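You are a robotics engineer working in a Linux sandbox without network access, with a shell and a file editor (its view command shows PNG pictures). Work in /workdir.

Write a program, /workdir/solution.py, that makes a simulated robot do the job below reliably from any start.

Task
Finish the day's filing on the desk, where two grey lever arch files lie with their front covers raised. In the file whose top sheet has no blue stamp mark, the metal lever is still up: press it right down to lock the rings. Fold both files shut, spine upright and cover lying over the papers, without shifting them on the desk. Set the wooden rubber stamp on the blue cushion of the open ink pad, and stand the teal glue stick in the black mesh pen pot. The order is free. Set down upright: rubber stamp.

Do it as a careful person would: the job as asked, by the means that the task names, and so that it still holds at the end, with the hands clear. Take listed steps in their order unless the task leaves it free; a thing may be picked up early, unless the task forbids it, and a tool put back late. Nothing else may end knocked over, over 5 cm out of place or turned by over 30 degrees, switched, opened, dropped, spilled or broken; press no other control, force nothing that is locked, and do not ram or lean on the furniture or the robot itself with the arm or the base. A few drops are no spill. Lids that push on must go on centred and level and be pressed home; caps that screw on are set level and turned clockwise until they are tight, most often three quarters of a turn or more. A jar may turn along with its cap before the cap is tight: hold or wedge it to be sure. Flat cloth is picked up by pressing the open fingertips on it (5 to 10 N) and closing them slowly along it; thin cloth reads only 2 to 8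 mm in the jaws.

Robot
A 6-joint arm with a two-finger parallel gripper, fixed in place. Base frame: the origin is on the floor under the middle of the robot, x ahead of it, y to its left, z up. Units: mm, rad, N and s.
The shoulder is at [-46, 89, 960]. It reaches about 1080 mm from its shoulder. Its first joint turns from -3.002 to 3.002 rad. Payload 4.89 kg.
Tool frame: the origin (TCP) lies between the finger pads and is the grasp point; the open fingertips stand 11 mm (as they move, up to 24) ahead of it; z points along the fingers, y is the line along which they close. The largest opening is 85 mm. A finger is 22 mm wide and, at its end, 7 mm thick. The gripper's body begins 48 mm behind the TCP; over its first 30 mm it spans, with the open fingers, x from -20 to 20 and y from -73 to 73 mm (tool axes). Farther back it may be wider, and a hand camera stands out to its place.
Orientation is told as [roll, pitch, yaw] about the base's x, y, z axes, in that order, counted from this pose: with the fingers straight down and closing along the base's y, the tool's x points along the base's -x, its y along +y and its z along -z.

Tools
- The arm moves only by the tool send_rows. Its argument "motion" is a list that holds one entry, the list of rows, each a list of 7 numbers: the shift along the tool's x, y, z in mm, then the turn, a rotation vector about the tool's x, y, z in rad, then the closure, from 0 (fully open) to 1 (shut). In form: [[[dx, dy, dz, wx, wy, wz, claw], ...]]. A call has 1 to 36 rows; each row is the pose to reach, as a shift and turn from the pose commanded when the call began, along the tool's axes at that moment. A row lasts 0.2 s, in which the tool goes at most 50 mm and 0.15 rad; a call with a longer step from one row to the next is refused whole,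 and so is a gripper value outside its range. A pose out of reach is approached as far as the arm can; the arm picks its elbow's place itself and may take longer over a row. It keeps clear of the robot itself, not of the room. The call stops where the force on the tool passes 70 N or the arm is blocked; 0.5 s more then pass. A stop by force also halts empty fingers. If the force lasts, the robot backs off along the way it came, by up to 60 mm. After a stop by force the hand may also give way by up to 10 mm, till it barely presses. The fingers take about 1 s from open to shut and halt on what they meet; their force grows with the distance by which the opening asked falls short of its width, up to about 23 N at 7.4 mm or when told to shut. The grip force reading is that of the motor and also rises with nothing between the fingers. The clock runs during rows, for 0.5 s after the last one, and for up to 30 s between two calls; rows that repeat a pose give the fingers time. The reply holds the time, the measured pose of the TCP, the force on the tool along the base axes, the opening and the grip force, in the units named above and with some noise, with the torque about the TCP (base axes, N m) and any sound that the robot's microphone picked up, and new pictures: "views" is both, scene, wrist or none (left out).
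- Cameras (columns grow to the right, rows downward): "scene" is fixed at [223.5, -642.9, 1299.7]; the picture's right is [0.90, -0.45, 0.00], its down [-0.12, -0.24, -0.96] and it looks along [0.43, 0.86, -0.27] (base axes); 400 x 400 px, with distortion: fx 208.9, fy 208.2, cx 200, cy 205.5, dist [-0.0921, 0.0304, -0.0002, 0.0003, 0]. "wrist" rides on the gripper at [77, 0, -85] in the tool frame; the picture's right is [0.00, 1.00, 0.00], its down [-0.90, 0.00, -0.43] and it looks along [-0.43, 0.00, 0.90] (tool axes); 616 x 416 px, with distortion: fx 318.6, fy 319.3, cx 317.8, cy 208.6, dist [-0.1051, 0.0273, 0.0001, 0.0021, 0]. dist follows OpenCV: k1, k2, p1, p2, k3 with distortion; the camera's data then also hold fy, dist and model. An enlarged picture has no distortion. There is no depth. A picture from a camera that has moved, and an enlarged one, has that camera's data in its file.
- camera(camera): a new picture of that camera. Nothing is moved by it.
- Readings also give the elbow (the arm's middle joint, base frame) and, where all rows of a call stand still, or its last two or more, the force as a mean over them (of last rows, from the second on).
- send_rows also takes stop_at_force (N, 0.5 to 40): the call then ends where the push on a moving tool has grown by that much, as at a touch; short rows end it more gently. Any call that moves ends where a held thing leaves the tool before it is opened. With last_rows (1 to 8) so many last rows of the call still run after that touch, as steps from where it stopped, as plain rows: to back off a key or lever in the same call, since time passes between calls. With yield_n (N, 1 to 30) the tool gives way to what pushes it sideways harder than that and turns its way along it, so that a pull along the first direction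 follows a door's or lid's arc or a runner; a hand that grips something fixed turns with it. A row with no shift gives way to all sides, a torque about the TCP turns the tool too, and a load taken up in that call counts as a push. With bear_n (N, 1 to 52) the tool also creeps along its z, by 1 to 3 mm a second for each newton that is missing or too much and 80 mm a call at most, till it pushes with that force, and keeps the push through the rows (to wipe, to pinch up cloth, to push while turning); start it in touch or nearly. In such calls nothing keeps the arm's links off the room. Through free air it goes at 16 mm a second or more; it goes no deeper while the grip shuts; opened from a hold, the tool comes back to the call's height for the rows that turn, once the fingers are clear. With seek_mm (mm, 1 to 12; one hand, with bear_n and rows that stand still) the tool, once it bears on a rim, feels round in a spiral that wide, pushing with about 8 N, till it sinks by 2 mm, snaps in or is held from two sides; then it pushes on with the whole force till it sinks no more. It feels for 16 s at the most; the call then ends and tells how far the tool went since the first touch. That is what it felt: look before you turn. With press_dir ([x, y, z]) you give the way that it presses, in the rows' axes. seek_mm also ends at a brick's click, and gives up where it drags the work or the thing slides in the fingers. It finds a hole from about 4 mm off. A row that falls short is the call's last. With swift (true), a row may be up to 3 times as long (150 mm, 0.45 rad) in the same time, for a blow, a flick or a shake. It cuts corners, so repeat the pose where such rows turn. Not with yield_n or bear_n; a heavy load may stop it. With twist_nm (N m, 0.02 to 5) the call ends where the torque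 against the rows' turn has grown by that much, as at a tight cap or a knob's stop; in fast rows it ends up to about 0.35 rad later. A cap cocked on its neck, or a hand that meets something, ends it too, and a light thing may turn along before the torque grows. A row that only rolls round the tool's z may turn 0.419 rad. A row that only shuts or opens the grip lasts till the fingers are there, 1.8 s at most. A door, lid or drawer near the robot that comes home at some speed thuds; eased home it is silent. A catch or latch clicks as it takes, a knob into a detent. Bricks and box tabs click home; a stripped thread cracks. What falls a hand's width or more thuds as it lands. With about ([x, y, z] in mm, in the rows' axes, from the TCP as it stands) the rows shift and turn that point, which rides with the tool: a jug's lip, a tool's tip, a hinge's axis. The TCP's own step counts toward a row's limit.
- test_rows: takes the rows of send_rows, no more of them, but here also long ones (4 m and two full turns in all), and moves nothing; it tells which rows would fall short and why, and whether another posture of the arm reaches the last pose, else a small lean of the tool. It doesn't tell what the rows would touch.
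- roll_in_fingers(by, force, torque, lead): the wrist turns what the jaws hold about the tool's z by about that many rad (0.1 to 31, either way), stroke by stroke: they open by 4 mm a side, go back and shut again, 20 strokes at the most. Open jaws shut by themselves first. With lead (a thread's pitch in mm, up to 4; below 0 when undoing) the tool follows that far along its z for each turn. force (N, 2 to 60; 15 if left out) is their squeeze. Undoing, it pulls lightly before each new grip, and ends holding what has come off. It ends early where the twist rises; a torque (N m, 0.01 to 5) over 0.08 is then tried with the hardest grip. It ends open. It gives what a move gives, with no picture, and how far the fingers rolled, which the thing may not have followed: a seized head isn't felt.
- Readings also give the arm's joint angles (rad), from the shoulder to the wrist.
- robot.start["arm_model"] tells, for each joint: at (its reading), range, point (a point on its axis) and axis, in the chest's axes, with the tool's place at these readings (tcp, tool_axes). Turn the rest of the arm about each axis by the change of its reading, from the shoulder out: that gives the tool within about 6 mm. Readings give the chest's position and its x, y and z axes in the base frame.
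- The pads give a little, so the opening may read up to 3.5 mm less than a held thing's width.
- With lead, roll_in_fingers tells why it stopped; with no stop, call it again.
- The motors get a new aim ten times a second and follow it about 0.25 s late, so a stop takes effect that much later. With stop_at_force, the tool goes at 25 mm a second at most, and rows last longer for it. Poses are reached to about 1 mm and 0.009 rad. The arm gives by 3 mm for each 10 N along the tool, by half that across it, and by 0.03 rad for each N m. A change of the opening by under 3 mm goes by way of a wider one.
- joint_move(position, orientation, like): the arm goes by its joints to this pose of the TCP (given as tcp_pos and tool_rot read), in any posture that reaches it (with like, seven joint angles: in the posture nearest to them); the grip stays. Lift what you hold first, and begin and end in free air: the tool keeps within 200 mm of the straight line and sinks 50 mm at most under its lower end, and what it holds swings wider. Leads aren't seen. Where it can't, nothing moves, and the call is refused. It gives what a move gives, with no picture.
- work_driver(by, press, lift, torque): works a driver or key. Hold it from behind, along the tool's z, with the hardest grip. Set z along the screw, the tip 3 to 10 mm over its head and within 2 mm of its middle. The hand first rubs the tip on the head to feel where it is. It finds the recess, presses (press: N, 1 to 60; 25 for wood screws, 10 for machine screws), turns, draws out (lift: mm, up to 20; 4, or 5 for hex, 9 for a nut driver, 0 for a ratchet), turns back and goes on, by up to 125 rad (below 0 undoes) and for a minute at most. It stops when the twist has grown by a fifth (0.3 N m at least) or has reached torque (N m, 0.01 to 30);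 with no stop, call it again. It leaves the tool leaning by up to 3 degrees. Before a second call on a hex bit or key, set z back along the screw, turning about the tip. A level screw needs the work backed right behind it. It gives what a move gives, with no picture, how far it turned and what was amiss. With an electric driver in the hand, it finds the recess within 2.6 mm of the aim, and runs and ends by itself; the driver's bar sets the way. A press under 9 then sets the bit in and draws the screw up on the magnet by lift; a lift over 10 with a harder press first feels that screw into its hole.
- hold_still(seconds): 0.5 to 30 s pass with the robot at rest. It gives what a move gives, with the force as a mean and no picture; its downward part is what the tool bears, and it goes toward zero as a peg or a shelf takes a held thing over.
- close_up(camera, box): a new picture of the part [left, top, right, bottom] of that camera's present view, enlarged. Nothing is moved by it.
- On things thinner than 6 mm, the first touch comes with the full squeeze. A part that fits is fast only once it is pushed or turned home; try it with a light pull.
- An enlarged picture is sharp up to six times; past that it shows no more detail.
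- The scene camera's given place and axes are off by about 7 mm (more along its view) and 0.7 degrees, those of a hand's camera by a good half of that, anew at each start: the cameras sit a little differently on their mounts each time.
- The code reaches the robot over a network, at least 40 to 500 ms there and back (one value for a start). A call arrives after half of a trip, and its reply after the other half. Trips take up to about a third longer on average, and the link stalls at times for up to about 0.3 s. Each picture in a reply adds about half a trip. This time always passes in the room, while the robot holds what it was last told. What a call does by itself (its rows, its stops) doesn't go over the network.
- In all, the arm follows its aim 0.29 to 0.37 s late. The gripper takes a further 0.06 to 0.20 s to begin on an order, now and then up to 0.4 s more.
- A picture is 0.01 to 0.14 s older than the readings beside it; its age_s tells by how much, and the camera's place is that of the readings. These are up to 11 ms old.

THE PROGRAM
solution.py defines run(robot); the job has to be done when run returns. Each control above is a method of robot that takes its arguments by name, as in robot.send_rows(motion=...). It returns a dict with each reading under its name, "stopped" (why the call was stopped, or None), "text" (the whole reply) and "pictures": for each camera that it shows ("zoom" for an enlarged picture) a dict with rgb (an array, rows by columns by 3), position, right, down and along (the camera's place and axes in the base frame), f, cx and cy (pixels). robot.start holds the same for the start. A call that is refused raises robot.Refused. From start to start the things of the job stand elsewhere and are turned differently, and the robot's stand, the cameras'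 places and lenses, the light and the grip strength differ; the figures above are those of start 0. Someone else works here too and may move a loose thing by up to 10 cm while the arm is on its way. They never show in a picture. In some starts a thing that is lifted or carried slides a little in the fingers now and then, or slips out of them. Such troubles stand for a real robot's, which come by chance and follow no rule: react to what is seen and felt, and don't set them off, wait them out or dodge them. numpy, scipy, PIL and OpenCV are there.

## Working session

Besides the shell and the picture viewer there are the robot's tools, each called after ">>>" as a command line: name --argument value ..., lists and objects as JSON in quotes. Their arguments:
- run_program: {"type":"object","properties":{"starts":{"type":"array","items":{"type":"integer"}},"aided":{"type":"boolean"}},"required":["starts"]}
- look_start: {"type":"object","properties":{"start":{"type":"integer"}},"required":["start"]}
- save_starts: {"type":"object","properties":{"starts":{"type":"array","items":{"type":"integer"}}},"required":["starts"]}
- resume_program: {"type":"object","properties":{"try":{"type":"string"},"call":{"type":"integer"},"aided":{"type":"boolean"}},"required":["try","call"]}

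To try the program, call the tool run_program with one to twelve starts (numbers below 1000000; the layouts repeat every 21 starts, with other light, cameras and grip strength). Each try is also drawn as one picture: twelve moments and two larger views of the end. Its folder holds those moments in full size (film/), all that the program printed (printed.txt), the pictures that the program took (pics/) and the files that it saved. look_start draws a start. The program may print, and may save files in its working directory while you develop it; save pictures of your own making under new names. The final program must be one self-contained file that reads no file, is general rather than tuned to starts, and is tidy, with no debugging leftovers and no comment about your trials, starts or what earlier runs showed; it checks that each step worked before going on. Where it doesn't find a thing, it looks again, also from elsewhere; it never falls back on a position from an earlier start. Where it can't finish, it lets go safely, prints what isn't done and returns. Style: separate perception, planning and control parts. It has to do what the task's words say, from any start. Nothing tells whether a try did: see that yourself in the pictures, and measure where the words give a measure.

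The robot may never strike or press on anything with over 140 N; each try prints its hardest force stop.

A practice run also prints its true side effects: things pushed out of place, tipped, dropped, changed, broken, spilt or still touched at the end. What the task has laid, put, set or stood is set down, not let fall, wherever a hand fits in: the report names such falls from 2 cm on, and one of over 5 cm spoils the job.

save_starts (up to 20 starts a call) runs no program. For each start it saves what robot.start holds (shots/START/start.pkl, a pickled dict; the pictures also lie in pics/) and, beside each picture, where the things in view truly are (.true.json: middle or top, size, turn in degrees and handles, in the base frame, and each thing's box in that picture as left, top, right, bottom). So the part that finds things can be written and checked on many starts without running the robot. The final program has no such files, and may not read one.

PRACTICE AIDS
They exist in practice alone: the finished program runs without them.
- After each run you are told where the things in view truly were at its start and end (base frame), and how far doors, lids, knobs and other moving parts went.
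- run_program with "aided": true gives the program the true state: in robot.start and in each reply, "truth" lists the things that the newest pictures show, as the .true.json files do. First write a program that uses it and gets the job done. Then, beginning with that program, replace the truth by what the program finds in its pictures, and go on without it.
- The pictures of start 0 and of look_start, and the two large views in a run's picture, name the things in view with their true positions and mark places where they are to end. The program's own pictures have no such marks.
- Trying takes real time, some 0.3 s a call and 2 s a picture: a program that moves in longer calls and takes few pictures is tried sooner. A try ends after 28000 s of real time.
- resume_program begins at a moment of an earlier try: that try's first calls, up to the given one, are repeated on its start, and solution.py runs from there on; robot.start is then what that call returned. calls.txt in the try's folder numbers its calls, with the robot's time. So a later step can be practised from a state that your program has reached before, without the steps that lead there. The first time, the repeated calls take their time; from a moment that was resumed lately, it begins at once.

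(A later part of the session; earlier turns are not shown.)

```bash
cd /workdir; sed -n 400,560p dev/src/20_perception.py; cat dev/src/30_planning.py
```

```text
@dataclass
class Sighting:
    frame: np.ndarray
    area: float                     # pixels that speak for it less those that speak against it
    quality: float                  # the same as a share of what should show, at most 1
    shown: float                    # the share of it that is in view


def fit_shape(kind, views, frame_of, steps, stiffness=0.0):
    """Vary the numbers that `frame_of` makes a pose of till the silhouette fits best."""
    def counts(values):
        return sum(overlap(kind, frame_of(values * steps), view) for view in views)

    values = np.zeros(len(steps))
    size = max(counts(values)[1], 1.0)
    for scale in (1.0, -0.4):
        simplex = np.vstack([values, values + scale * np.eye(len(steps))])
        values = minimize(lambda trial: stiffness * trial @ trial - counts(trial)[0] / size, values,
                          method="Nelder-Mead",
                          options={"initial_simplex": simplex, "xatol": 0.04, "fatol": 0.002}).x
    area, seen, whole = counts(values)
    return Sighting(frame_of(values * steps), area, area / max(seen, 100.0), seen / max(whole, 1.0))


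def refit(kind, views, frame):
    """Fit a thing by sliding and turning it on what it rests on."""
    pivot = pose(placed(frame, kind.mark))
    turns = not (kind.round and frame[2, 2] > 0.9)

    def frame_of(values):
        return pivot @ level_pose(*values[:2], 0, values[-1] * turns) @ inverse(pivot) @ frame

    return fit_shape(kind, views, frame_of, np.array([4.0, 4.0, 0.15][:2 + turns]))


def search(kind, views, places):
    """The best sighting of a thing, in any of its ways to rest, on any of the places."""
    probes = [(colour, 0.7 * piece[::3] + 0.3 * piece.mean(axis=0), piece.var(axis=0).sum())
              for colour, pieces in kind.pieces.items() for piece in pieces]
    sightings = []
    for rest in kind.rests:
        mark = placed(rest, kind.mark)
        votes = sum(view.evidence(kind.colour, places + mark[2] * UP) for view in views)
        likely = places[np.argsort(-votes)[:500], None]
        count = 24 if rest[2, 2] < 0.9 else 1 if kind.round else 12
        options = []
        for yaw in np.arange(count) * np.pi / 12:
            frame = level_pose(0, 0, 0, yaw) @ shifted(rest, mark * [-1, -1, 0])
            scores = sum(size * view.evidence(colour, likely + placed(frame, points)).mean(axis=1)
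                         for view in views for colour, points, size in probes)
            options.append((scores.max(), shifted(frame, likely[scores.argmax(), 0])))
        sightings.append(refit(kind, views, max(options, key=lambda option: option[0])[1]))
    return max(sightings, key=lambda one: one.area * (1.0 if one.frame[2, 2] > 0.9 else 0.9))


def with_lid_ahead(views, pad):
    """The pad's frame, turned so that its y points to the dark lid."""
    lid = grid((-40, 50), (40, 95), 5.0) + 5.0 * UP
    return max((pad, pad @ level_pose(0, 0, 0, np.pi)), key=lambda frame: sum(
        view.evidence("dark", placed(frame, lid)).mean() for view in views))


def fit_in_hand(kind, view, grip):
    """Fit a held thing, which can slide along the pads and swivel between them."""
    pivot = pose([0, 0, tip_length(kind.width) - kind.depth])

    def frame_of(values):
        x, y, z, swivel, spin = values
        slid = pivot @ pose([x, y, z], turn([0, swivel, 0])) @ inverse(pivot)
        return view.tool @ slid @ grip @ level_pose(0, 0, 0, spin)

    return fit_shape(kind, [view], frame_of, np.array([2.0, 0.7, 3.0, 0.06, 0.08]), 0.003)


# ======================================================================================
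# Perception: what is known of the scene
# ======================================================================================

PAD_BODY = ((-56.0, -37.0, 0.0), (56.0, 110.0, 17.0))
SURE = 0.25


@dataclass
class Scene:
    desk: Desk
    files: list                     # from right to left
    things: dict = field(default_factory=dict)      # poses by kind
    doubted: dict = field(default_factory=dict)     # where things were that have moved since
    lost: list = field(default_factory=list)        # kinds that no search has found

    def places(self, kind):
        """Points on which a thing of this kind could rest, some 5 mm apart."""
        points = placed(self.desk.frame, grid(self.desk.low, self.desk.high, 5.0).reshape(-1, 3))
        for file in self.files:
            x, y, _ = placed(inverse(file.frame), points).T
            points = points[(np.abs(x) > FILE_HALF) | (y < -BOARD) | (y > file.overhang())]
        if kind in HOMES and PAD in self.things:
            x, y, _ = placed(inverse(self.things[PAD]), points).T
            points[(np.abs(x) < PAD_BODY[1][0]) & (np.abs(y) < -PAD_BODY[0][1]), 2] += CUSHION_TOP
        if kind is GLUE and POT in self.things:
            inside = np.linalg.norm(points - self.things[POT][:3, 3], axis=1) < POT_RADIUS
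            points[inside, 2] += POT_FLOOR
        return points

    def cleared(self, kind, views):
        """The views without the things that may hide the pad or pot, or be mistaken for it."""
        hulls = [placed(self.things[other], 1.08 * piece) for other in HOMES
                 if other in self.things and kind not in HOMES
                 for pieces in other.pieces.values() for piece in pieces]
        if kind is POT and PAD in self.things:
            hulls.append(placed(self.things[PAD], corners(*PAD_BODY)))
        return [view.without(hulls) for view in views]

    def find(self, kind, views, near=None):
        """Search the desk, or the part of it near a point; tells whether the thing was found."""
        places = self.places(kind)
        if near is not None:
            places = places[np.linalg.norm((places - near)[:, :2], axis=1) < 170.0]
        sighting = search(kind, self.cleared(kind, views), places)
        if sighting.quality < SURE or sighting.shown * len(views) < 0.5:
            return False
        self.things[kind] = with_lid_ahead(views, sighting.frame) if kind is PAD else sighting.frame
        return True

    def confirm(self, kind, view):
        """Whether a thing still is where it was; None if the view does not show that place."""
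        views = self.cleared(kind, [view])
        _, seen, whole = overlap(kind, self.things[kind], views[0])
        if seen < max(0.25 * whole, 150.0):
            return None
        sighting = refit(kind, views, self.things[kind])
        if sighting.quality < SURE or gap(sighting.frame, self.things[kind])[0] > 12.0:
            return False
        if sighting.shown > 0.5:
            self.things[kind] = sighting.frame
        return True

    def is_home(self, kind):
        """Whether the stamp stands on the cushion, or the glue stick in the pot."""
        x, y, z = placed(inverse(self.things[HOMES[kind]]), self.things[kind][:3, 3])
        if self.things[kind][2, 2] < 0.9:
            return False
        if kind is STAMP:
            return abs(x) < 18.0 and abs(y) < 13.0 and z > CUSHION_TOP / 2
        return np.hypot(x, y) < POT_RADIUS - 3.0
# ======================================================================================
# Planning: the arm's reach, what is in the way, and the hand's paths
# ======================================================================================

class Kinematics:
    """The arm in its elbow-up posture; joints are listed as in the robot's readings."""

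    def __init__(self, start):
        model = start["arm_model"]
        points, axes = np.array(model["point"]), np.array(model["axis"])
        side = axes[1]
        self.base = np.array(start["chest position"]) + points[0]
        self.upper = np.linalg.norm(np.cross(points[3] - points[1], side))
        self.fore = np.linalg.norm(np.cross(points[4] - points[3], side))
        self.aside = (points[6] - points[0]) @ side
        self.wrist = abs((points[6] - points[5]) @ axes[5])
        self.hand = (np.array(model["tcp"]) - points[5]) @ axes[6]
        self.low, self.high = np.array(model["range"]).T + [[0.04], [-0.04]]
        self.low[[2, 3, 5]] = 0.0, 0.16, 0.3
        self.high[[2, 3, 5]] = 0.0, 2.7, 2.7

    def joints(self, tool):
        """Joint angles for a tool pose, or None if it is out of reach."""
        x, z = tool[:3, 0], tool[:3, 2]
        centre = tool[:3, 3] - self.hand * z - self.base
        radius = np.hypot(centre[0], centre[1])
        if radius < 1.5 * self.aside:
            return None
        swing = bearing(centre) - np.arcsin(self.aside / radius)
        out, side = heading(swing), heading(swing + np.pi / 2)
        link = unit(z[2] * -out + (z @ out) * UP + 1e-9)
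        ahead, above = (centre - self.wrist * link) @ out, centre[2] - self.wrist * link[2]
        bend = ((ahead ** 2 + above ** 2 - self.upper ** 2 - self.fore ** 2)
                / (2 * self.upper * self.fore))
        if abs(bend) >= 1:
            return None
        elbow = np.arccos(bend)
        shoulder = np.arctan2(ahead, above) - np.arctan2(self.fore * np.sin(elbow),
                                                         self.upper + self.fore * bend)
        pitch = shoulder + elbow + np.pi / 2 - np.arctan2(link @ out, link[2])
        roll = np.arctan2(link @ tool[:3, 1], -link @ x)
        angles = np.array([swing, shoulder, 0.0, elbow, pitch, np.arccos(z @ side), roll])
        return angles if np.all((angles >= self.low) & (angles <= self.high)) else None

    def skeleton(self, angles):
        """Tool pose, and the points elbow, end of forearm, wrist and root of the hand."""
        swing, shoulder, _, elbow, pitch, lean, roll = angles
        out, side = heading(swing), heading(swing + np.pi / 2)

        def slope(angle):
            return np.sin(angle) * out + np.cos(angle) * UP

        middle = self.base + self.upper * slope(shoulder)
        end = middle + self.fore * slope(shoulder + elbow)
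        link_angle = shoulder + elbow - pitch + np.pi / 2
        link = slope(link_angle)
        root = end + self.aside * side + self.wrist * link
        z = np.cos(lean) * side + np.sin(lean) * slope(link_angle + np.pi / 2)
        tool = pose(root + self.hand * z, axes_from(z, turn(roll * z) @ -link))
        return tool, np.array([middle, end, end + self.aside * side, root])

    def strain(self, poses):
        """How near the poses come to the arm's limits: 0 when at ease, inf when past them."""
        worst = 0.0
        for tool in poses:
            angles = self.joints(tool)
            if angles is None:
                return np.inf
            excess = [0.6 - angles[3], angles[3] - 2.35, abs(angles[0]) - 1.7,
                      abs(angles[5] - np.pi / 2) - 0.7, abs(angles[6]) - 2.75]
            worst = max(worst, 2.0 * np.sum(np.maximum(excess, 0.0)))
        return worst


def hand_spheres(opening):
    """Spheres (x, y, z, radius) that fill the gripper and its camera, in the tool frame."""
    inner, tip = opening / 2, tip_length(opening)
    spheres = [(80, 0, -95, 32), (50, 0, -115, 25), (0, 0, -100, 45), (0, 0, -145, 50),
               (0, 0, -190, 52)]
    for side in (-1, 1):
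        spheres += [(x, side * (inner + 3.5), tip - back, 3.5)
                    for x in (-7.5, 0, 7.5) for back in (3.5, 11, 19, 27, 35)]
        spheres += [(x, side * (inner + 10), tip - back, 4.5)
                    for x in (-3, 3) for back in (11, 19, 27, 35)]
        spheres += [(x, side * (inner + 10), tip - 48, 11) for x in (-8, 8)]
        spheres += [(0, side * (0.25 * opening + 32), -50, 20), (0, side * 22, -68, 22)]
    return np.array(spheres, float)


@dataclass
class Box:
    """A solid block between two corners that are given in a frame."""
    frame: np.ndarray
    low: tuple
    high: tuple

    def distance(self, points):
        local = (points - self.frame[:3, 3]) @ self.frame[:3, :3]
        outside = np.maximum(self.low - local, local - self.high)
        return np.linalg.norm(np.maximum(outside, 0), axis=1) + np.minimum(outside.max(1), 0)


@dataclass
class Tube:
    """A round wall about a frame's z; solid when the inner radius is negative."""
    frame: np.ndarray
    inner: float
    outer: float
    height: float

    def distance(self, points):
        local = (points - self.frame[:3, 3]) @ self.frame[:3, :3]
        radius = np.hypot(local[:, 0], local[:, 1])
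        across = np.maximum(self.inner - radius, radius - self.outer)
        along = np.maximum(-local[:, 2], local[:, 2] - self.height)
        return (np.hypot(np.maximum(across, 0), np.maximum(along, 0))
                + np.minimum(np.maximum(across, along), 0))


class Space:
    """Free space for the arm with a given opening and load among given solids."""

    def __init__(self, kinematics, solids, opening, load=None):
        self.kinematics, self.solids = kinematics, solids
        self.spheres = hand_spheres(opening)
        if load is not None:
            self.spheres = np.vstack([self.spheres, load])

    def clearance(self, poses):
        """The least distance between the arm at these poses and any solid."""
        points, radii = [], []
        for tool in poses:
            angles = self.kinematics.joints(tool)
            if angles is None:
                return -np.inf
            elbow, end, wrist, root = self.kinematics.skeleton(angles)[1]
            links = [*np.linspace(elbow, end, 6), (end + wrist) / 2, wrist, root]
            points += [placed(tool, self.spheres[:, :3]), links]
            radii += [self.spheres[:, 3], np.full(len(links), 62.0)]
        points, radii = np.vstack(points), np.concatenate(radii)
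        return min((solid.distance(points) - radii).min() for solid in self.solids)

    def admitted(self, plans, margin):
        return (plan for plan in plans if self.clearance(plan) > margin)

    def raised(self, tool, height):
        """The pose lifted to a height, and drawn in toward the robot as far as that needs."""
        lifted = shifted(tool, max(0.0, height - tool[2, 3]) * UP)
        inward = -heading(bearing(tool[:3, 3] - self.kinematics.base))
        for distance in range(0, 400, 10):
            if self.kinematics.joints(shifted(lifted, distance * inward)) is not None:
                return shifted(lifted, distance * inward)
        return tool

    def swing(self, start, goal):
        """Poses on the way from one pose to another when all joints turn evenly."""
        first, last = self.kinematics.joints(start), self.kinematics.joints(goal)
        if first is None or last is None:
            return in_steps(start, [goal], 40.0)
        distance, angle = gap(start, goal)
        count = int(2 + max(distance / 35.0, angle / 0.1, np.abs(last - first).max() / 0.12))
        parts = np.arange(1, count) / count
        parts = 0.5 * parts + 0.5 * parts ** 2 * (3 - 2 * parts)
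        return [self.kinematics.skeleton(first + (last - first) * part)[0]
                for part in parts] + [goal]

    def routes(self, start, goal, margin=22.0):
        """Clear ways from one pose to another, the lowest first."""
        leaving = min(margin, self.clearance([start]) - 3.0)
        arriving = min(margin, self.clearance([goal]) - 3.0)
        lowest = min(start[2, 3], goal[2, 3])
        for height in lowest + np.array([0, 30, 60, 100, 150, 210, 280, 360, 450]):
            first, last = self.raised(start, height), self.raised(goal, height)
            if height == lowest:
                first, last = start, goal
            rise = in_steps(start, [first], 30.0) if gap(start, first)[0] > 1 else []
            sink = in_steps(last, [goal], 30.0) if gap(last, goal)[0] > 1 else []
            across = self.swing(first, last)
            if (self.clearance(across) >= min(leaving, arriving)
                    and (not rise or self.clearance(rise) >= leaving)
                    and (not sink or self.clearance(sink) >= arriving)):
                yield rise + across + sink


def room_solids(desk):
    """The desk, the walls at its right and back, and the letter trays."""
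    (front, right), (back, left) = desk.low, desk.high
    return [Box(desk.frame, (front, right, -100), (back, left, 0)),
            Box(desk.frame, (-2000, right - 500, -800), (2000, right, 2000)),
            Box(desk.frame, (back, -2000, -800), (back + 500, 2000, 2000)),
            *(Box(desk.frame, (*low, 0), (*high, TRAY_HEIGHT)) for low, high in desk.trays)]


def file_solids(file):
    if not file.raised:
        return [Box(file.frame, (-FILE_HALF, -BOARD, 0), (FILE_HALF, 0, 0.7 * SPINE)),
                Box(file.frame, (-FILE_HALF, -BOARD * (0.5 if file.spine > 1.5 else 1.0), 0),
                    (FILE_HALF, file.overhang(), SPINE + CARD))]
    return [Box(file.frame, (-90, -70, 0), (60, 0, 115)), *board_solids(file)]


def board_solids(file):
    return [Box(frame, (-FILE_HALF, 0, -CARD), (FILE_HALF, width, CARD))
            for frame, width in file.boards()]


def thing_solid(kind, frame):
    if kind is POT:
        return Tube(frame, POT_RADIUS - 3.0, POT_RADIUS, POT_HEIGHT)
    if kind is PAD:
        return Box(frame, *PAD_BODY)
    return Box(frame, kind.points.min(axis=0), kind.points.max(axis=0))


def scene_solids(scene, but=()):
    """All that is in the way; till the small things are found, a slab stands for them."""
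    solids = room_solids(scene.desk)
    solids += [solid for file in scene.files if file not in but for solid in file_solids(file)]
    solids += [thing_solid(kind, frame) for kind, frame in scene.things.items() if kind not in but]
    if not scene.things:
        right, left = (placed(inverse(scene.desk.frame), file.frame[:3, 3])[1]
                       for file in scene.files)
        solids.append(Box(scene.desk.frame, (scene.desk.low[0], right + SPINE, 0),
                          (scene.desk.high[0], left - BOARD, POT_HEIGHT + 5)))
    return solids


def load_spheres(kind, grip):
    """Spheres that fill a held thing, in the tool frame."""
    spheres = [(0, 0, z, kind.width / 2) for z in np.arange(kind.width / 2, kind.hold, 12.0)]
    if kind is STAMP:
        spheres += [(x, y, 10, 10) for x in (-23, 0, 23) for y in (-8, 8)]
    spheres = np.array(spheres, float)
    return np.column_stack([placed(grip, spheres[:, :3]), spheres[:, 3]])


def cheapest(options):
    return sorted((pair for pair in options if pair[0] < np.inf), key=lambda pair: pair[0])


def ranked(kinematics, options):
    """The plans of (cost, poses) pairs that are in reach, the easiest first."""
    return [poses for _, poses in cheapest((cost + kinematics.strain(poses), poses)
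                                           for cost, poses in options)]


def view_pose(target, direction, slope, distance, roll=0.0):
    """Tool pose whose camera sees `target` just above the fingers.

    The camera looks toward the compass angle `direction`, leaning by `slope` from straight down.
    """
    def ray(angle):
        return np.sin(angle) * heading(direction) - np.cos(angle) * UP

    sight = ray(slope)
    along, down = ray(slope + 0.15), ray(slope + 0.15 + np.pi / 2)
    camera = turn(roll * sight) @ np.column_stack([np.cross(down, along), down, along])
    axes = Rotation.from_matrix(camera @ CAMERA_AXES.T).as_matrix()
    return pose_with(CAMERA_PLACE, target - distance * sight, axes)


def view_plans(kinematics, target, direction, slope, distance, roll=0.0):
    """Viewpoints for a target, as near to the wished one as the arm allows."""
    options = []
    for swing, lean, scale in itertools.product((0, -0.25, 0.25, -0.5, 0.5, -0.8, 0.8),
                                                (0, 0.15, 0.3, 0.45, 0.6), (1.0, 0.85, 1.2)):
        tool = view_pose(target, direction + swing, slope + lean, distance * scale, roll)
        options.append((abs(swing) + 1.5 * lean + 2 * abs(scale - 1), [tool]))
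    return ranked(kinematics, options)


def fingertip_toward(axes, direction):
    """The point on the rim of the shut fingertips that leads in a direction."""
    x, y, _ = direction @ axes
    scale = 1.0 / max(abs(x) / FINGER_HALF_WIDTH, abs(y) / FINGER_THICKNESS, 0.01)
    return np.array([x * scale, y * scale, tip_length(0)])


def lever_plans(kinematics, file):
    """Paths of the shut fingers: over the lever, behind it, then along its arc.

    The arc winds in a little, so that friction turns the push downward and the file stays put.
    """
    options = []
    for ahead, aside, roll in itertools.product((0.3, 0.45, 0.6), (0.35, 0.45, 0.55),
                                                (0.0, 0.4, 0.8)):
        axes = axes_from([np.tan(ahead), np.tan(aside), -1.0], -heading(np.pi / 2 - roll))
        edge = fingertip_toward(axes, -heading(0.0))
        arc = [pose_with(edge, lever_end(angle, LEVER_LENGTH - 6.0 * (LEVER_UP - angle)), axes)
               for angle in np.radians(np.arange(80, 7, -6))]
        path = [shifted(arc[0], -50.0 * axes[:, 2])] + arc
        options.append((ahead + 2 * aside + roll, [file @ tool for tool in path]))
    return ranked(kinematics, options)


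FORK_OPENING = 40.0


def fork_plans(kinematics, file):
    """Paths of the parted fingers: round the cover's near edge, down with it, and away.

    One finger tips the cover over, the other then bears it till it lies on the rings.
    """
    rest = np.array([0.0, -FORK_OPENING / 2, tip_length(FORK_OPENING) - 15.0])
    away = -55.0 * heading(0.0)
    options = []
    for pitch, swing in itertools.product((0.65, 0.78, 0.9, 1.0), (0, -0.2, 0.2, -0.4, 0.4)):
        z = np.cos(pitch) * heading(swing) - np.sin(pitch) * UP
        arc = []
        for angle in np.linspace(np.radians(7.5), RING_REST + np.radians(2.5), 23):
            cover = cover_frame(angle)
            arc.append(pose_with(rest, placed(cover, [-FILE_HALF, 150.0, CARD / 2]),
                                 axes_from(z, -cover[:3, 1])))
        path = [shifted(arc[0], away)] + arc + [shifted(arc[-1], away)]
        options.append((2 * abs(pitch - 0.76) + abs(swing), [file @ tool for tool in path]))
    return ranked(kinematics, options)


def press_plans(kinematics, file, points):
    """Poses that bring the lowest corner of the shut fingers to points in a file's frame."""
    options = []
    for ahead, aside in itertools.product((0.15, 0.3, 0.45, 0.6, 0.75), (0.0, 0.2, -0.2)):
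        axes = axes_from([np.tan(ahead), np.tan(aside), -1.0], -heading(0.0))
        corner = [FINGER_HALF_WIDTH, -FINGER_THICKNESS * np.sign(aside), tip_length(0)]
        options.append((ahead + 2 * abs(aside),
                        [file @ pose_with(corner, point, axes) for point in points]))
    return ranked(kinematics, options)




LIFT = 60.0


def opening_for(kind):
    return kind.width + 26.0


def hover_height(kind):
    """How far above its goal a carried thing arrives."""
    return POT_HEIGHT + 12.0 if kind is GLUE else 30.0


def grips(kind):
    """Ways to hold a thing across its axis: a cost, and the thing's pose in the tool frame."""
    options = []
    for tilt, spin, side in itertools.product((0.0, 0.2, 0.35, 0.5, 0.65, 0.79, 0.92, np.pi / 2),
                                              np.arange(24) * np.pi / 12, (1, -1)):
        z = np.sin(tilt) * heading(spin) - np.cos(tilt) * UP
        axes = axes_from(z, -side * (np.cos(tilt) * heading(spin) + np.sin(tilt) * UP))
        for depth in (kind.depth, 6.5, 3.5) if tilt > 0.7 else (kind.depth,):
            tool = pose_with([0, 0, tip_length(kind.width) - depth], kind.hold * UP, axes)
            options.append((0.08 * (kind.depth - depth), inverse(tool)))
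    return options


class GraspPlanner:
    """Chooses how to hold a thing so that the hand fits where it is and where it goes."""

    def __init__(self, kinematics, scene, kind):
        self.kinematics, self.kind = kinematics, kind
        solids = scene_solids(scene, but=[kind])
        self.spaces = {name: Space(kinematics, solids, opening) for name, opening in (
            ("open", opening_for(kind)), ("shut", kind.width), ("release", kind.width + RELEASE))}
        self.efforts = {}

    def effort(self, tool, states):
        """How awkward it is to lower the hand to a pose (inf if it cannot), and the wrist's roll."""
        key = (states, np.round(tool[:3] * [100, 100, 100, 1] + 0.01).astype(int).tobytes())
        if key not in self.efforts:
            angles = self.kinematics.joints(tool)
            self.efforts[key] = ((np.inf, 0.0) if angles is None else
                                 (self.judge(tool, states) + 0.05 * abs(angles[6]), angles[6]))
        return self.efforts[key]

    def judge(self, tool, states):
        tilt = np.arccos(np.clip(-tool[2, 2], -1, 1))
        if tilt > 1.05 or abs(tool[2, 1]) > 0.1:
            return np.inf
        path = [tool, shifted(tool, (hover_height(self.kind) if "release" in states else LIFT) * UP)]
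        strain = self.kinematics.strain(path)
        room = min((self.spaces[state].clearance(path) for state in states), default=np.inf)
        if room < 1.0:
            return np.inf
        flat_view = max(0.0, np.arccos(-tool[2, :3] @ CAMERA_AXES[:, 2]) - 0.7)
        return strain + tilt + 2.0 * flat_view + 0.06 * max(0.0, 15.0 - room)

    def placings(self, start, grip, goals):
        """(cost, tool pose) pairs that take the thing from `start` to a (cost, pose) goal."""
        first, release, options = self.effort(start, ())[1], inverse(grip), []
        for cost, goal in goals:
            effort, roll = self.effort(goal @ release, ("release",))
            options.append((cost + effort + 0.25 * abs(roll - first), goal @ release))
        return cheapest(options)

    def pickings(self, frame, goals):
        """(cost, tool pose) pairs that pick the thing up so that it can reach one of the goals."""
        options = []
        for cost, grip in grips(self.kind):
            tool = frame @ inverse(grip)
            cost += self.effort(tool, ("open", "shut"))[0]
            if cost < np.inf:
                options += [(cost + more, tool) for more, _ in self.placings(tool, grip, goals)[:1]]
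        return cheapest(options)


def home_goals(scene, kind):
    """(cost, pose) pairs for the stamp along the cushion, or the glue stick amid the pot."""
    home = scene.things[HOMES[kind]]
    if kind is STAMP:
        return [(3 * abs(askew), home @ level_pose(0, 0, CUSHION_TOP, flip + askew))
                for flip in (0, np.pi) for askew in (0, np.pi / 12, -np.pi / 12)]
    return [(0.0, home @ level_pose(0, 0, POT_FLOOR, yaw)) for yaw in np.arange(24) * np.pi / 12]


def parking_goals(kinematics, scene, kind, near):
    """Goals on free desk in easy reach: first upright ones, then lying with the foot nearest."""
    places = scene.places(PAD)[::7]
    solids = scene_solids(scene, but=[kind])[1:]
    free = np.min([solid.distance(places + 10.0 * UP) for solid in solids], axis=0)
    free = np.minimum(free, placed(inverse(scene.desk.frame), places)[:, 0] - scene.desk.low[0])
    reach = np.linalg.norm((places - kinematics.base)[:, :2], axis=1)
    spot = places[np.argmax(5 * np.minimum(free, 90.0) - np.maximum(reach, 700.0)
                            - 0.3 * np.linalg.norm(places - near, axis=1))]
    outward = unit((spot - kinematics.base) * [1, 1, 0])
    upright, flat = [], []
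    for rest, yaw in itertools.product(kind.rests, np.arange(24) * np.pi / 12):
        goal = level_pose(*spot, yaw) @ shifted(rest, placed(rest, kind.hold / 2 * UP) * [-1, -1, 0])
        if goal[2, 2] > 0.9:
            upright.append((0.0, goal))
        elif goal[:3, 2] @ outward > 0.4:
            flat.append((1 - goal[:3, 2] @ outward, goal))
    return upright, flat
```

```bash
cd /workdir; cat dev/src/40_control.py dev/src/50_task.py
```

```text
# ======================================================================================
# Control
# ======================================================================================

class Arm:
    """Moves the hand through poses in the base frame and keeps track of what it was told."""

    def __init__(self, robot):
        self.robot = robot
        self.kinematics = Kinematics(robot.start)
        self.read(robot.start)
        self.aim = self.tool
        self.asked_opening = FULL_OPENING

    def read(self, reply):
        axes = Rotation.from_euler("xyz", reply["tool_rot"]).as_matrix() @ FINGERS_DOWN
        self.tool = pose(reply["tcp_pos"], axes)
        self.opening = reply["opening"]
        self.force = np.array(reply.get("mean force", reply["force"]))
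        self.angles = reply["joint angles"]

    def rows(self, poses):
        closure = 1.0 - self.asked_opening / FULL_OPENING
        back = inverse(self.aim)
        return [[[*map(float, (back @ tool)[:3, 3]), *map(float, turn_between(self.aim, tool)),
                  float(closure)] for tool in poses]]

    def can_follow(self, poses):
        """Whether the robot itself finds these poses in reach and clear of its own body."""
        every = int(np.ceil(len(poses) / 30))
        try:
            reply = self.robot.test_rows(motion=self.rows(poses[every - 1:-1:every] + poses[-1:]))
        except self.robot.Refused:
            return False
        return "fall short" not in reply["text"]

    def follow(self, poses, step=45.0, **options):
        """Move through the poses; tells whether the touch asked for in `options` ended it."""
        steps = in_steps(self.aim, poses, step)
        while steps:
            count = 1
            while count < min(36, len(steps)) and gap(self.aim, steps[count])[1] < 1.8:
                count += 1
            part, steps = steps[:count], steps[count:]
            try:
                reply = self.robot.send_rows(motion=self.rows(part), **options)
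            except self.robot.Refused as refusal:
                raise Trouble(str(refusal)) from refusal
            self.read(reply)
            if reply["stopped"]:
                return self.halted(reply["stopped"], part)
            self.aim = part[-1]
            if "bear_n" in options:
                self.aim = pose(self.tool[:3, 3] - 0.3 * self.force, self.aim[:3, :3])
            distance, angle = gap(self.aim, self.tool)
            if distance > 12.0 or angle > 0.06:
                self.aim = self.tool
                self.settle(self.tool)
                raise Trouble("the arm fell short of its path")
        return False

    def halted(self, reason, poses):
        """Take up the pose at which a call was stopped; only a wanted touch is no trouble."""
        if "as much as was asked" in reason:
            nearest = min(poses, key=lambda tool: gap(tool, self.tool)[0])
            self.aim = pose(self.tool[:3, 3], nearest[:3, :3])
            return True
        self.aim = self.tool
        raise (Slipped if "left the tool" in reason else Trouble)(reason)

    def shift(self, shift, step=45.0, **options):
        return self.follow([shifted(self.aim, shift)], step, **options)

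    def settle(self, tool):
        """Name a nearby pose outright, so that no error of the relative moves carries over."""
        angles = Rotation.from_matrix(tool[:3, :3] @ FINGERS_DOWN).as_euler("xyz")
        try:
            reply = self.robot.joint_move(position=tool[:3, 3].tolist(),
                                          orientation=angles.tolist(), like=list(self.angles))
        except self.robot.Refused:
            self.aim = self.tool
            return
        self.read(reply)
        self.aim = tool
        if reply["stopped"]:
            self.halted(reply["stopped"], [tool])

    def travel(self, space, plans, step=45.0, tries=25):
        """Go to the first pose of the first plan that can be followed through; returns it."""
        for plan in itertools.islice(plans, tries):
            for route in itertools.islice(space.routes(self.aim, plan[0]), 2):
                if self.can_follow(route + plan[1:]):
                    self.follow(route, step)
                    self.settle(plan[0])
                    return plan
        raise Trouble("no clear way was found")

    def set_opening(self, opening):
        self.asked_opening = opening
        self.follow([self.aim])

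    def rest(self, seconds=0.6):
        """Stand still for a moment; returns the mean force on the tool."""
        self.read(self.robot.hold_still(seconds=seconds))
        return self.force


# ======================================================================================
# The job
# ======================================================================================

class Lookout:
    """Takes the camera where it is needed and keeps the scene up to date."""

    def __init__(self, arm):
        self.arm, self.optics = arm, Optics()
        self.scene = None
        self.held = self.grip = None

    def space(self, but=()):
        solids = scene_solids(self.scene, [*but, self.held])
        if self.held is None:
            return Space(self.arm.kinematics, solids, self.arm.asked_opening)
        return Space(self.arm.kinematics, solids, self.held.width,
                     load_spheres(self.held, self.grip))

    def picture(self):
        """A view from where the hand is; None until the desk has come into sight."""
        picture = self.arm.robot.camera(camera="wrist")["pictures"]["wrist"]
        if self.optics.wood is None:
            self.optics.wood = desk_tint(picture["rgb"])
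        if self.optics.wood is not None:
            return View(picture, self.optics, self.arm.tool, self.arm.opening)
        return None

    def look(self, space, *viewpoint):
        self.arm.travel(space, space.admitted(view_plans(self.arm.kinematics, *viewpoint), 15.0))
        return self.picture()

    def look_over(self, space, direction):
        target = self.arm.kinematics.base * [1, 1, 0] + 720.0 * heading(direction)
        return self.look(space, target + DESK_HEIGHT * UP, direction, 0.52, 680.0)

    def look_at_file(self, space, file, slope=0.4, roll=0.0):
        return self.look(space, placed(file.frame, [0, -90, 40]),
                         bearing(file.frame[:3, 0]) + 0.3, slope, 500.0, roll)

    def survey(self):
        """Find the desk and both files; returns the file whose top sheet bears no blue mark."""
        kinematics = self.arm.kinematics
        everything = Box(np.eye(4), (-3000, -3000, 0), (3000, 3000, DESK_HEIGHT + COVER))
        space = Space(kinematics, [everything], FULL_OPENING)
        self.arm.follow([space.raised(self.arm.aim, DESK_HEIGHT + COVER + 130.0)])
        facing = bearing(self.arm.tool[:3, 3] - kinematics.base)
        for direction in (facing, 0.0, 0.8, -0.8):
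            views = [self.look_over(space, direction)]
            if views[0] is not None:
                break
        else:
            raise Trouble("the desk was not found")
        studied = []
        for swings in ((0.6, 0.1, -0.5), (-0.25, 0.35), (0.85, -0.7)):
            yaw = desk_direction(views)
            views += [self.look_over(space, yaw + swing) for swing in swings]
            yaw = desk_direction(views)
            space.solids = [everything, *room_solids(measure_desk(views, yaw))]
            for _ in range(2):
                for file in spot_files(views, yaw)[:3]:
                    if all(gap(file.frame, frame)[0] > 60.0 for frame in studied):
                        studied.append(file.frame)
                        views += [self.look_at_file(space, file),
                                  self.look_at_file(space, file, 0.6, -1.2)]
            self.optics.mount = np.eye(4)
            files, shares = fit_files(views, spot_files(views, yaw)[:3], calibrate=True)
            files = [file for file, share in zip(files, shares) if share > 0.65]
            inks = [ink_area(views, file) for file in files]
            if len(files) == 2 and None not in inks and max(inks) > 2 * min(inks) + 60:
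                self.scene = Scene(measure_desk(views, yaw), sorted(
                    files, key=lambda file: file.frame[:3, 3] @ heading(yaw + np.pi / 2)))
                return files[int(np.argmin(inks))]
        raise Trouble("two open files, one with a blue mark, were not found")

    def study(self, file):
        """Look where a file lies now and how far it is folded."""
        others = [other for other in self.scene.files if other is not file]
        views, frame = [], file.frame
        for slope, roll in ((0.4, 0.0), (0.6, -1.2), (0.25, 0.6)):
            views.append(self.look_at_file(self.space(), file, slope, roll))
            if len(views) > 1:
                spotted = spot_files(views, bearing(file.frame[:3, 0]))
                frame = min((one.frame for one in spotted if gap(one.frame, file.frame)[0] < 150),
                            key=lambda one: gap(one, file.frame)[0], default=frame)
            fits = [fit_files(views, [File(frame, *angles)], others)
                    for angles in ((0.0, COVER_STOP), (RING_REST, COVER_STOP), SHUT)]
            (best,), (share,) = max(fits, key=lambda fit: fit[1][0])
            if share > 0.65:
                file.frame, file.spine, file.cover = best.frame, best.spine, best.cover
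                return
        raise Trouble("a file was not found again")

    def confirm_file(self, file):
        """Make sure, from where the hand is, that a file has not been moved meanwhile."""
        (seen,), (share,) = fit_files([self.picture()], [file])
        if share < 0.4 or gap(seen.frame, file.frame)[0] > 7.0:
            raise Trouble("a file is not where it was seen")

    def watch(self):
        """Check all small things against a new picture; those that are gone are forgotten."""
        view, things = self.picture(), self.scene.things
        if self.held is not None:
            sighting = fit_in_hand(self.held, view, self.grip)
            if sighting.quality > SURE:
                self.grip = inverse(view.tool) @ sighting.frame
            things[self.held] = view.tool @ self.grip
        for kind in (STAMP, GLUE, PAD, POT):
            if (kind in things and kind is not self.held
                    and self.scene.confirm(kind, view) is False):
                self.scene.doubted[kind] = things[kind][:3, 3]
        return view

    def look_at(self, point, swing=0.0, distance=330.0):
        direction = bearing(point - self.arm.kinematics.base) + swing
        space = self.space()
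        self.arm.travel(space, space.admitted(
            view_plans(self.arm.kinematics, point + 40.0 * UP, direction, 0.3, distance), 15.0))
        return self.watch()

    def find_things(self):
        """Look for every small thing that is missing or in doubt, from more and more places."""
        scene, views = self.scene, []
        for kind, near in list(scene.doubted.items()):
            near = np.append(near[:2], DESK_HEIGHT)
            pair = [self.look_at(near, swing, 400.0) for swing in (0.5, -0.5)]
            if not scene.find(kind, pair, near):
                del scene.things[kind]
            del scene.doubted[kind]
        middle = np.mean([placed(file.frame, [0, -BOARD / 2, 0]) for file in scene.files], axis=0)
        for ahead, aside, swing in ((60, -60, -0.3), (60, 60, 0.3), (280, 0, 0.0), (-60, 0, 0.0),
                                    (250, -350, 0.2), (250, 350, -0.2)):
            missing = [kind for kind in (PAD, POT, STAMP, GLUE)
                       if kind not in scene.things and kind not in scene.lost]
            if not missing:
                return
            views.append(self.look_at(middle + scene.desk.frame[:3, :2] @ [ahead, aside],
                                      swing, 560.0))
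            for kind in missing * (len(views) > 1):
                scene.find(kind, views[-3:])
        scene.lost += [kind for kind in (PAD, POT, STAMP, GLUE) if kind not in scene.things]

    def inspect(self, kind):
        """See a thing from close by; returns its pose."""
        for swing in (0.0, 0.5, -0.5):
            self.find_things()
            if kind not in self.scene.things:
                break
            self.look_at(self.scene.things[kind][:3, 3], swing)
            if not self.scene.doubted:
                break
        if kind not in self.scene.things or kind in self.scene.doubted:
            raise Trouble(f"the {kind.name} was not found")
        return self.scene.things[kind]


class FileWork:
    """Locks levers and folds covers."""

    def __init__(self, arm, lookout):
        self.arm, self.lookout = arm, lookout
        self.pressed = False

    def approach(self, file, plans, opening, near=()):
        """Go to the start of the first plan that keeps clear of all but the file itself."""
        self.arm.set_opening(opening)
        around = self.lookout.space(but=[file])
        around.solids += near
        return self.arm.travel(self.lookout.space(), around.admitted(plans, 8.0))

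    def lock_lever(self, file):
        """Sweep the lever down, and again till the fingers no longer feel it on its arc."""
        self.lookout.study(file)
        for _ in range(3):
            plan = self.approach(file, lever_plans(self.arm.kinematics, file.frame), 0.0,
                                 board_solids(file)[2:])
            self.lookout.confirm_file(file)
            idle = self.arm.rest()
            if self.arm.follow(plan[1:2], 5.0, stop_at_force=3.0):
                raise Trouble("the fingers met something behind the lever")
            self.arm.follow(plan[2:-4], 5.0)
            felt = np.linalg.norm(self.arm.rest() - idle) > 1.0
            if felt:
                self.arm.follow(plan[-4:], 5.0)
            self.arm.follow([shifted(self.arm.aim, 20.0 * UP),
                             shifted(self.arm.aim, 20.0 * UP - 90.0 * self.arm.aim[:3, 2])], 15.0)
            if not felt and self.pressed:
                return
            if not felt:
                raise Trouble("the lever was not felt")
            self.pressed = True
        raise Trouble("the lever springs back")

    def fold(self, file):
        self.lookout.study(file)
        if file.raised:
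            self.lower_cover(file)
        for _ in range(3):
            if file.spine < RING_REST + 0.1:
                self.draw_spine_up(file)
            if self.press_cover(file):
                return
        raise Trouble("the cover does not stay down")

    def lower_cover(self, file):
        """Take the cover's edge between the parted fingers and ease it down on to the rings."""
        plan = self.approach(file, fork_plans(self.arm.kinematics, file.frame), FORK_OPENING)
        self.lookout.confirm_file(file)
        try:
            if self.arm.follow(plan[1:2], 4.0, stop_at_force=1.5):
                raise Trouble("the fingers met the cover's edge")
            self.arm.follow(plan[2:-1], 6.0)
            file.spine, file.cover = RING_REST, COVER_STOP
        finally:
            self.arm.shift(plan[-1][:3, 3] - plan[-2][:3, 3], 10.0)

    def draw_spine_up(self, file):
        """Bear on the cover beside its fold and draw it over the rings."""
        points = [(0, 14, SPINE + 40), (0, 14, SPINE - 10), (0, -10, SPINE)]
        plan = self.approach(file, press_plans(self.arm.kinematics, file.frame, points), 0.0)
        if self.arm.follow(plan[1:2], 3.0, stop_at_force=2.0):
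            self.arm.shift(-24.0 * file.frame[:3, 1], 2.0, bear_n=8.0,
                           press_dir=(-UP @ self.arm.aim[:3, :3]).tolist())
        self.arm.shift(45.0 * UP, 15.0)
        file.spine, file.cover = (RING_REST + SHUT[0]) / 2, SHUT[1]

    def press_cover(self, file):
        """Press the cover's eyelets over the rings; tells whether it then lies shut."""
        points = [(0, -130, SPINE + 35), (0, -130, SHUT_HEIGHT - 8), (0, -137, SHUT_HEIGHT - 8)]
        plan = self.approach(file, press_plans(self.arm.kinematics, file.frame, points), 0.0)

        def feel():
            self.arm.follow(plan[1:2], 3.0, stop_at_force=2.0)
            return SHUT_HEIGHT - 8 + self.arm.tool[2, 3] - plan[1][2, 3]

        height = feel()
        if SHUT_HEIGHT + 6 < height < SPINE - 7:
            self.arm.follow(plan[2:], 2.0, stop_at_force=9.0)
            self.arm.follow([shifted(plan[1], (height - SHUT_HEIGHT + 16) * UP)], 10.0)
            height = feel()
        self.arm.follow(plan[:1], 15.0)
        shut = height <= SHUT_HEIGHT + 6
        file.spine, file.cover = SHUT if shut else (RING_REST, COVER_STOP)
        return shut


class Tidying:
    """Picks small things up and sets them down."""

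    def __init__(self, arm, lookout):
        self.arm, self.lookout = arm, lookout

    def put_away(self, kind):
        """Bring a thing to its place, by way of a free spot on the desk if need be."""
        lookout, scene = self.lookout, self.lookout.scene
        for _ in range(5):
            if lookout.held is None:
                lookout.inspect(HOMES[kind])
                lookout.inspect(kind)
                if HOMES[kind] in scene.things and scene.is_home(kind):
                    return
                self.pick_up(kind)
            self.carry(kind)
        raise Trouble(f"the {kind.name} does not stay in its place")

    def choices(self, kind, home=True):
        """Lists of goals for a thing, the most wanted first."""
        scene = self.lookout.scene
        if home and HOMES[kind] in scene.things:
            yield home_goals(scene, kind)
        yield from parking_goals(self.arm.kinematics, scene, kind, scene.things[kind][:3, 3])

    def pick_up(self, kind):
        lookout, scene = self.lookout, self.lookout.scene
        planner, planned = GraspPlanner(self.arm.kinematics, scene, kind), scene.things[kind]
        picks = next(filter(None, (planner.pickings(planned, goals)
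                                   for goals in self.choices(kind))), [])
        self.arm.set_opening(opening_for(kind))
        _, tool = self.arm.travel(lookout.space(),
                                  ([shifted(tool, LIFT * UP), tool] for _, tool in picks))
        for height in (LIFT, 0.0):
            lookout.watch()
            if scene.doubted:
                raise Trouble("something has been moved")
            offset = placed(scene.things[kind], kind.hold * UP) - placed(planned, kind.hold * UP)
            path = [shifted(tool, offset + height * UP), shifted(tool, offset)]
            if self.arm.follow(path, 5.0, stop_at_force=2.5):
                raise Trouble(f"the fingers met something at the {kind.name}")
        self.arm.set_opening(0.0)
        if not kind.width - 6.0 < self.arm.opening < kind.width + 3.0:
            self.arm.set_opening(opening_for(kind))
            raise Trouble(f"the {kind.name} is not between the fingers")
        grip = inverse(self.arm.tool) @ scene.things[kind]
        lookout.held = kind
        lookout.grip = shifted(grip, placed(grip, kind.hold * UP) * [0, -1, 0])
        self.arm.shift(26.0 * UP, 6.0)
        lookout.watch()

    def carry(self, kind, home=True):
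        """Take the held thing over its goal, correct for what a look shows, and set it down."""
        lookout, scene = self.lookout, self.lookout.scene
        for looks in range(6):
            lookout.find_things()
            planner = GraspPlanner(self.arm.kinematics, scene, kind)
            options = next(filter(None, (planner.placings(self.arm.aim, lookout.grip, goals)
                                         for goals in self.choices(kind, home))), [])
            plans = [[shifted(tool, hover_height(kind) * UP), tool] for _, tool in options]
            arrived = [plan for plan in plans if np.less(gap(plan[0], self.arm.aim), (7, 0.06)).all()]
            if looks and arrived:
                return self.set_down(kind, *arrived[0])
            self.arm.travel(lookout.space(), plans, 25.0)
            lookout.watch()
        raise Trouble(f"the {kind.name} could not be brought over its place")

    def set_down(self, kind, above, tool):
        lookout = self.lookout
        self.arm.follow([above], 5.0)
        if self.arm.follow([shifted(tool, 10.0 * UP)], 5.0, stop_at_force=2.5):
            self.arm.follow([above], 15.0)
            raise Trouble(f"the {kind.name} met something on its way down")
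        if not self.arm.follow([shifted(tool, -8.0 * UP)], 1.5, stop_at_force=2.0):
            self.arm.follow([above], 15.0)
            raise Trouble(f"the {kind.name} found nothing to stand on")
        lookout.scene.things[kind] = tool @ lookout.grip
        lookout.held = None
        self.arm.set_opening(kind.width + RELEASE)
        self.arm.shift(LIFT * UP, 10.0)
        self.arm.set_opening(FULL_OPENING)


class Clerk:
    """Takes the steps in turn, each with a few attempts, and notes what stays undone."""

    def __init__(self, robot):
        self.arm = Arm(robot)
        self.lookout = Lookout(self.arm)
        self.files = FileWork(self.arm, self.lookout)
        self.tidying = Tidying(self.arm, self.lookout)
        self.undone = []

    def attempt(self, wording, tries, step, *arguments):
        """Try a step till it works; tells whether it did."""
        for _ in range(tries):
            try:
                step(*arguments)
                return True
            except Trouble as trouble:
                reason = trouble
                self.recover(trouble)
        self.undone.append(f"{wording} ({reason})")
        return False

    def recover(self, trouble):
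        """Back off upward, and take note if the held thing is gone."""
        lookout, held = self.lookout, self.lookout.held
        if held is not None and (isinstance(trouble, Slipped) or self.arm.opening < held.width - 6):
            lookout.held = None
            lookout.scene.doubted[held] = (self.arm.tool @ lookout.grip)[:3, 3]
        with contextlib.suppress(Trouble):
            if lookout.held is None:
                space = Space(self.arm.kinematics, [], FULL_OPENING)
                self.arm.follow([space.raised(self.arm.aim, self.arm.aim[2, 3] + LIFT)], 15.0)
                self.arm.set_opening(FULL_OPENING)

    def work(self):
        try:
            unmarked = self.lookout.survey()
        except Trouble as trouble:
            self.undone.append(f"the whole job ({trouble})")
            return
        locked = self.attempt("pressing the lever down", 3, self.files.lock_lever, unmarked)
        for file, side in zip(self.lookout.scene.files, ("right", "left")):
            if locked or file is not unmarked:
                self.attempt(f"folding the {side} file", 3, self.files.fold, file)
            else:
                self.undone.append(f"folding the {side} file (its lever is up)")
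        self.arm.set_opening(FULL_OPENING)
        for kind, home in HOMES.items():
            self.attempt(f"putting the {kind.name} to the {home.name}", 8, self.tidying.put_away, kind)
            if self.lookout.held is not None:
                self.attempt(f"letting go of the {kind.name}", 3, self.tidying.carry, kind, False)


def run(robot):
    clerk = Clerk(robot)
    clerk.work()
    for line in clerk.undone:
        print("Not done:", line)
```

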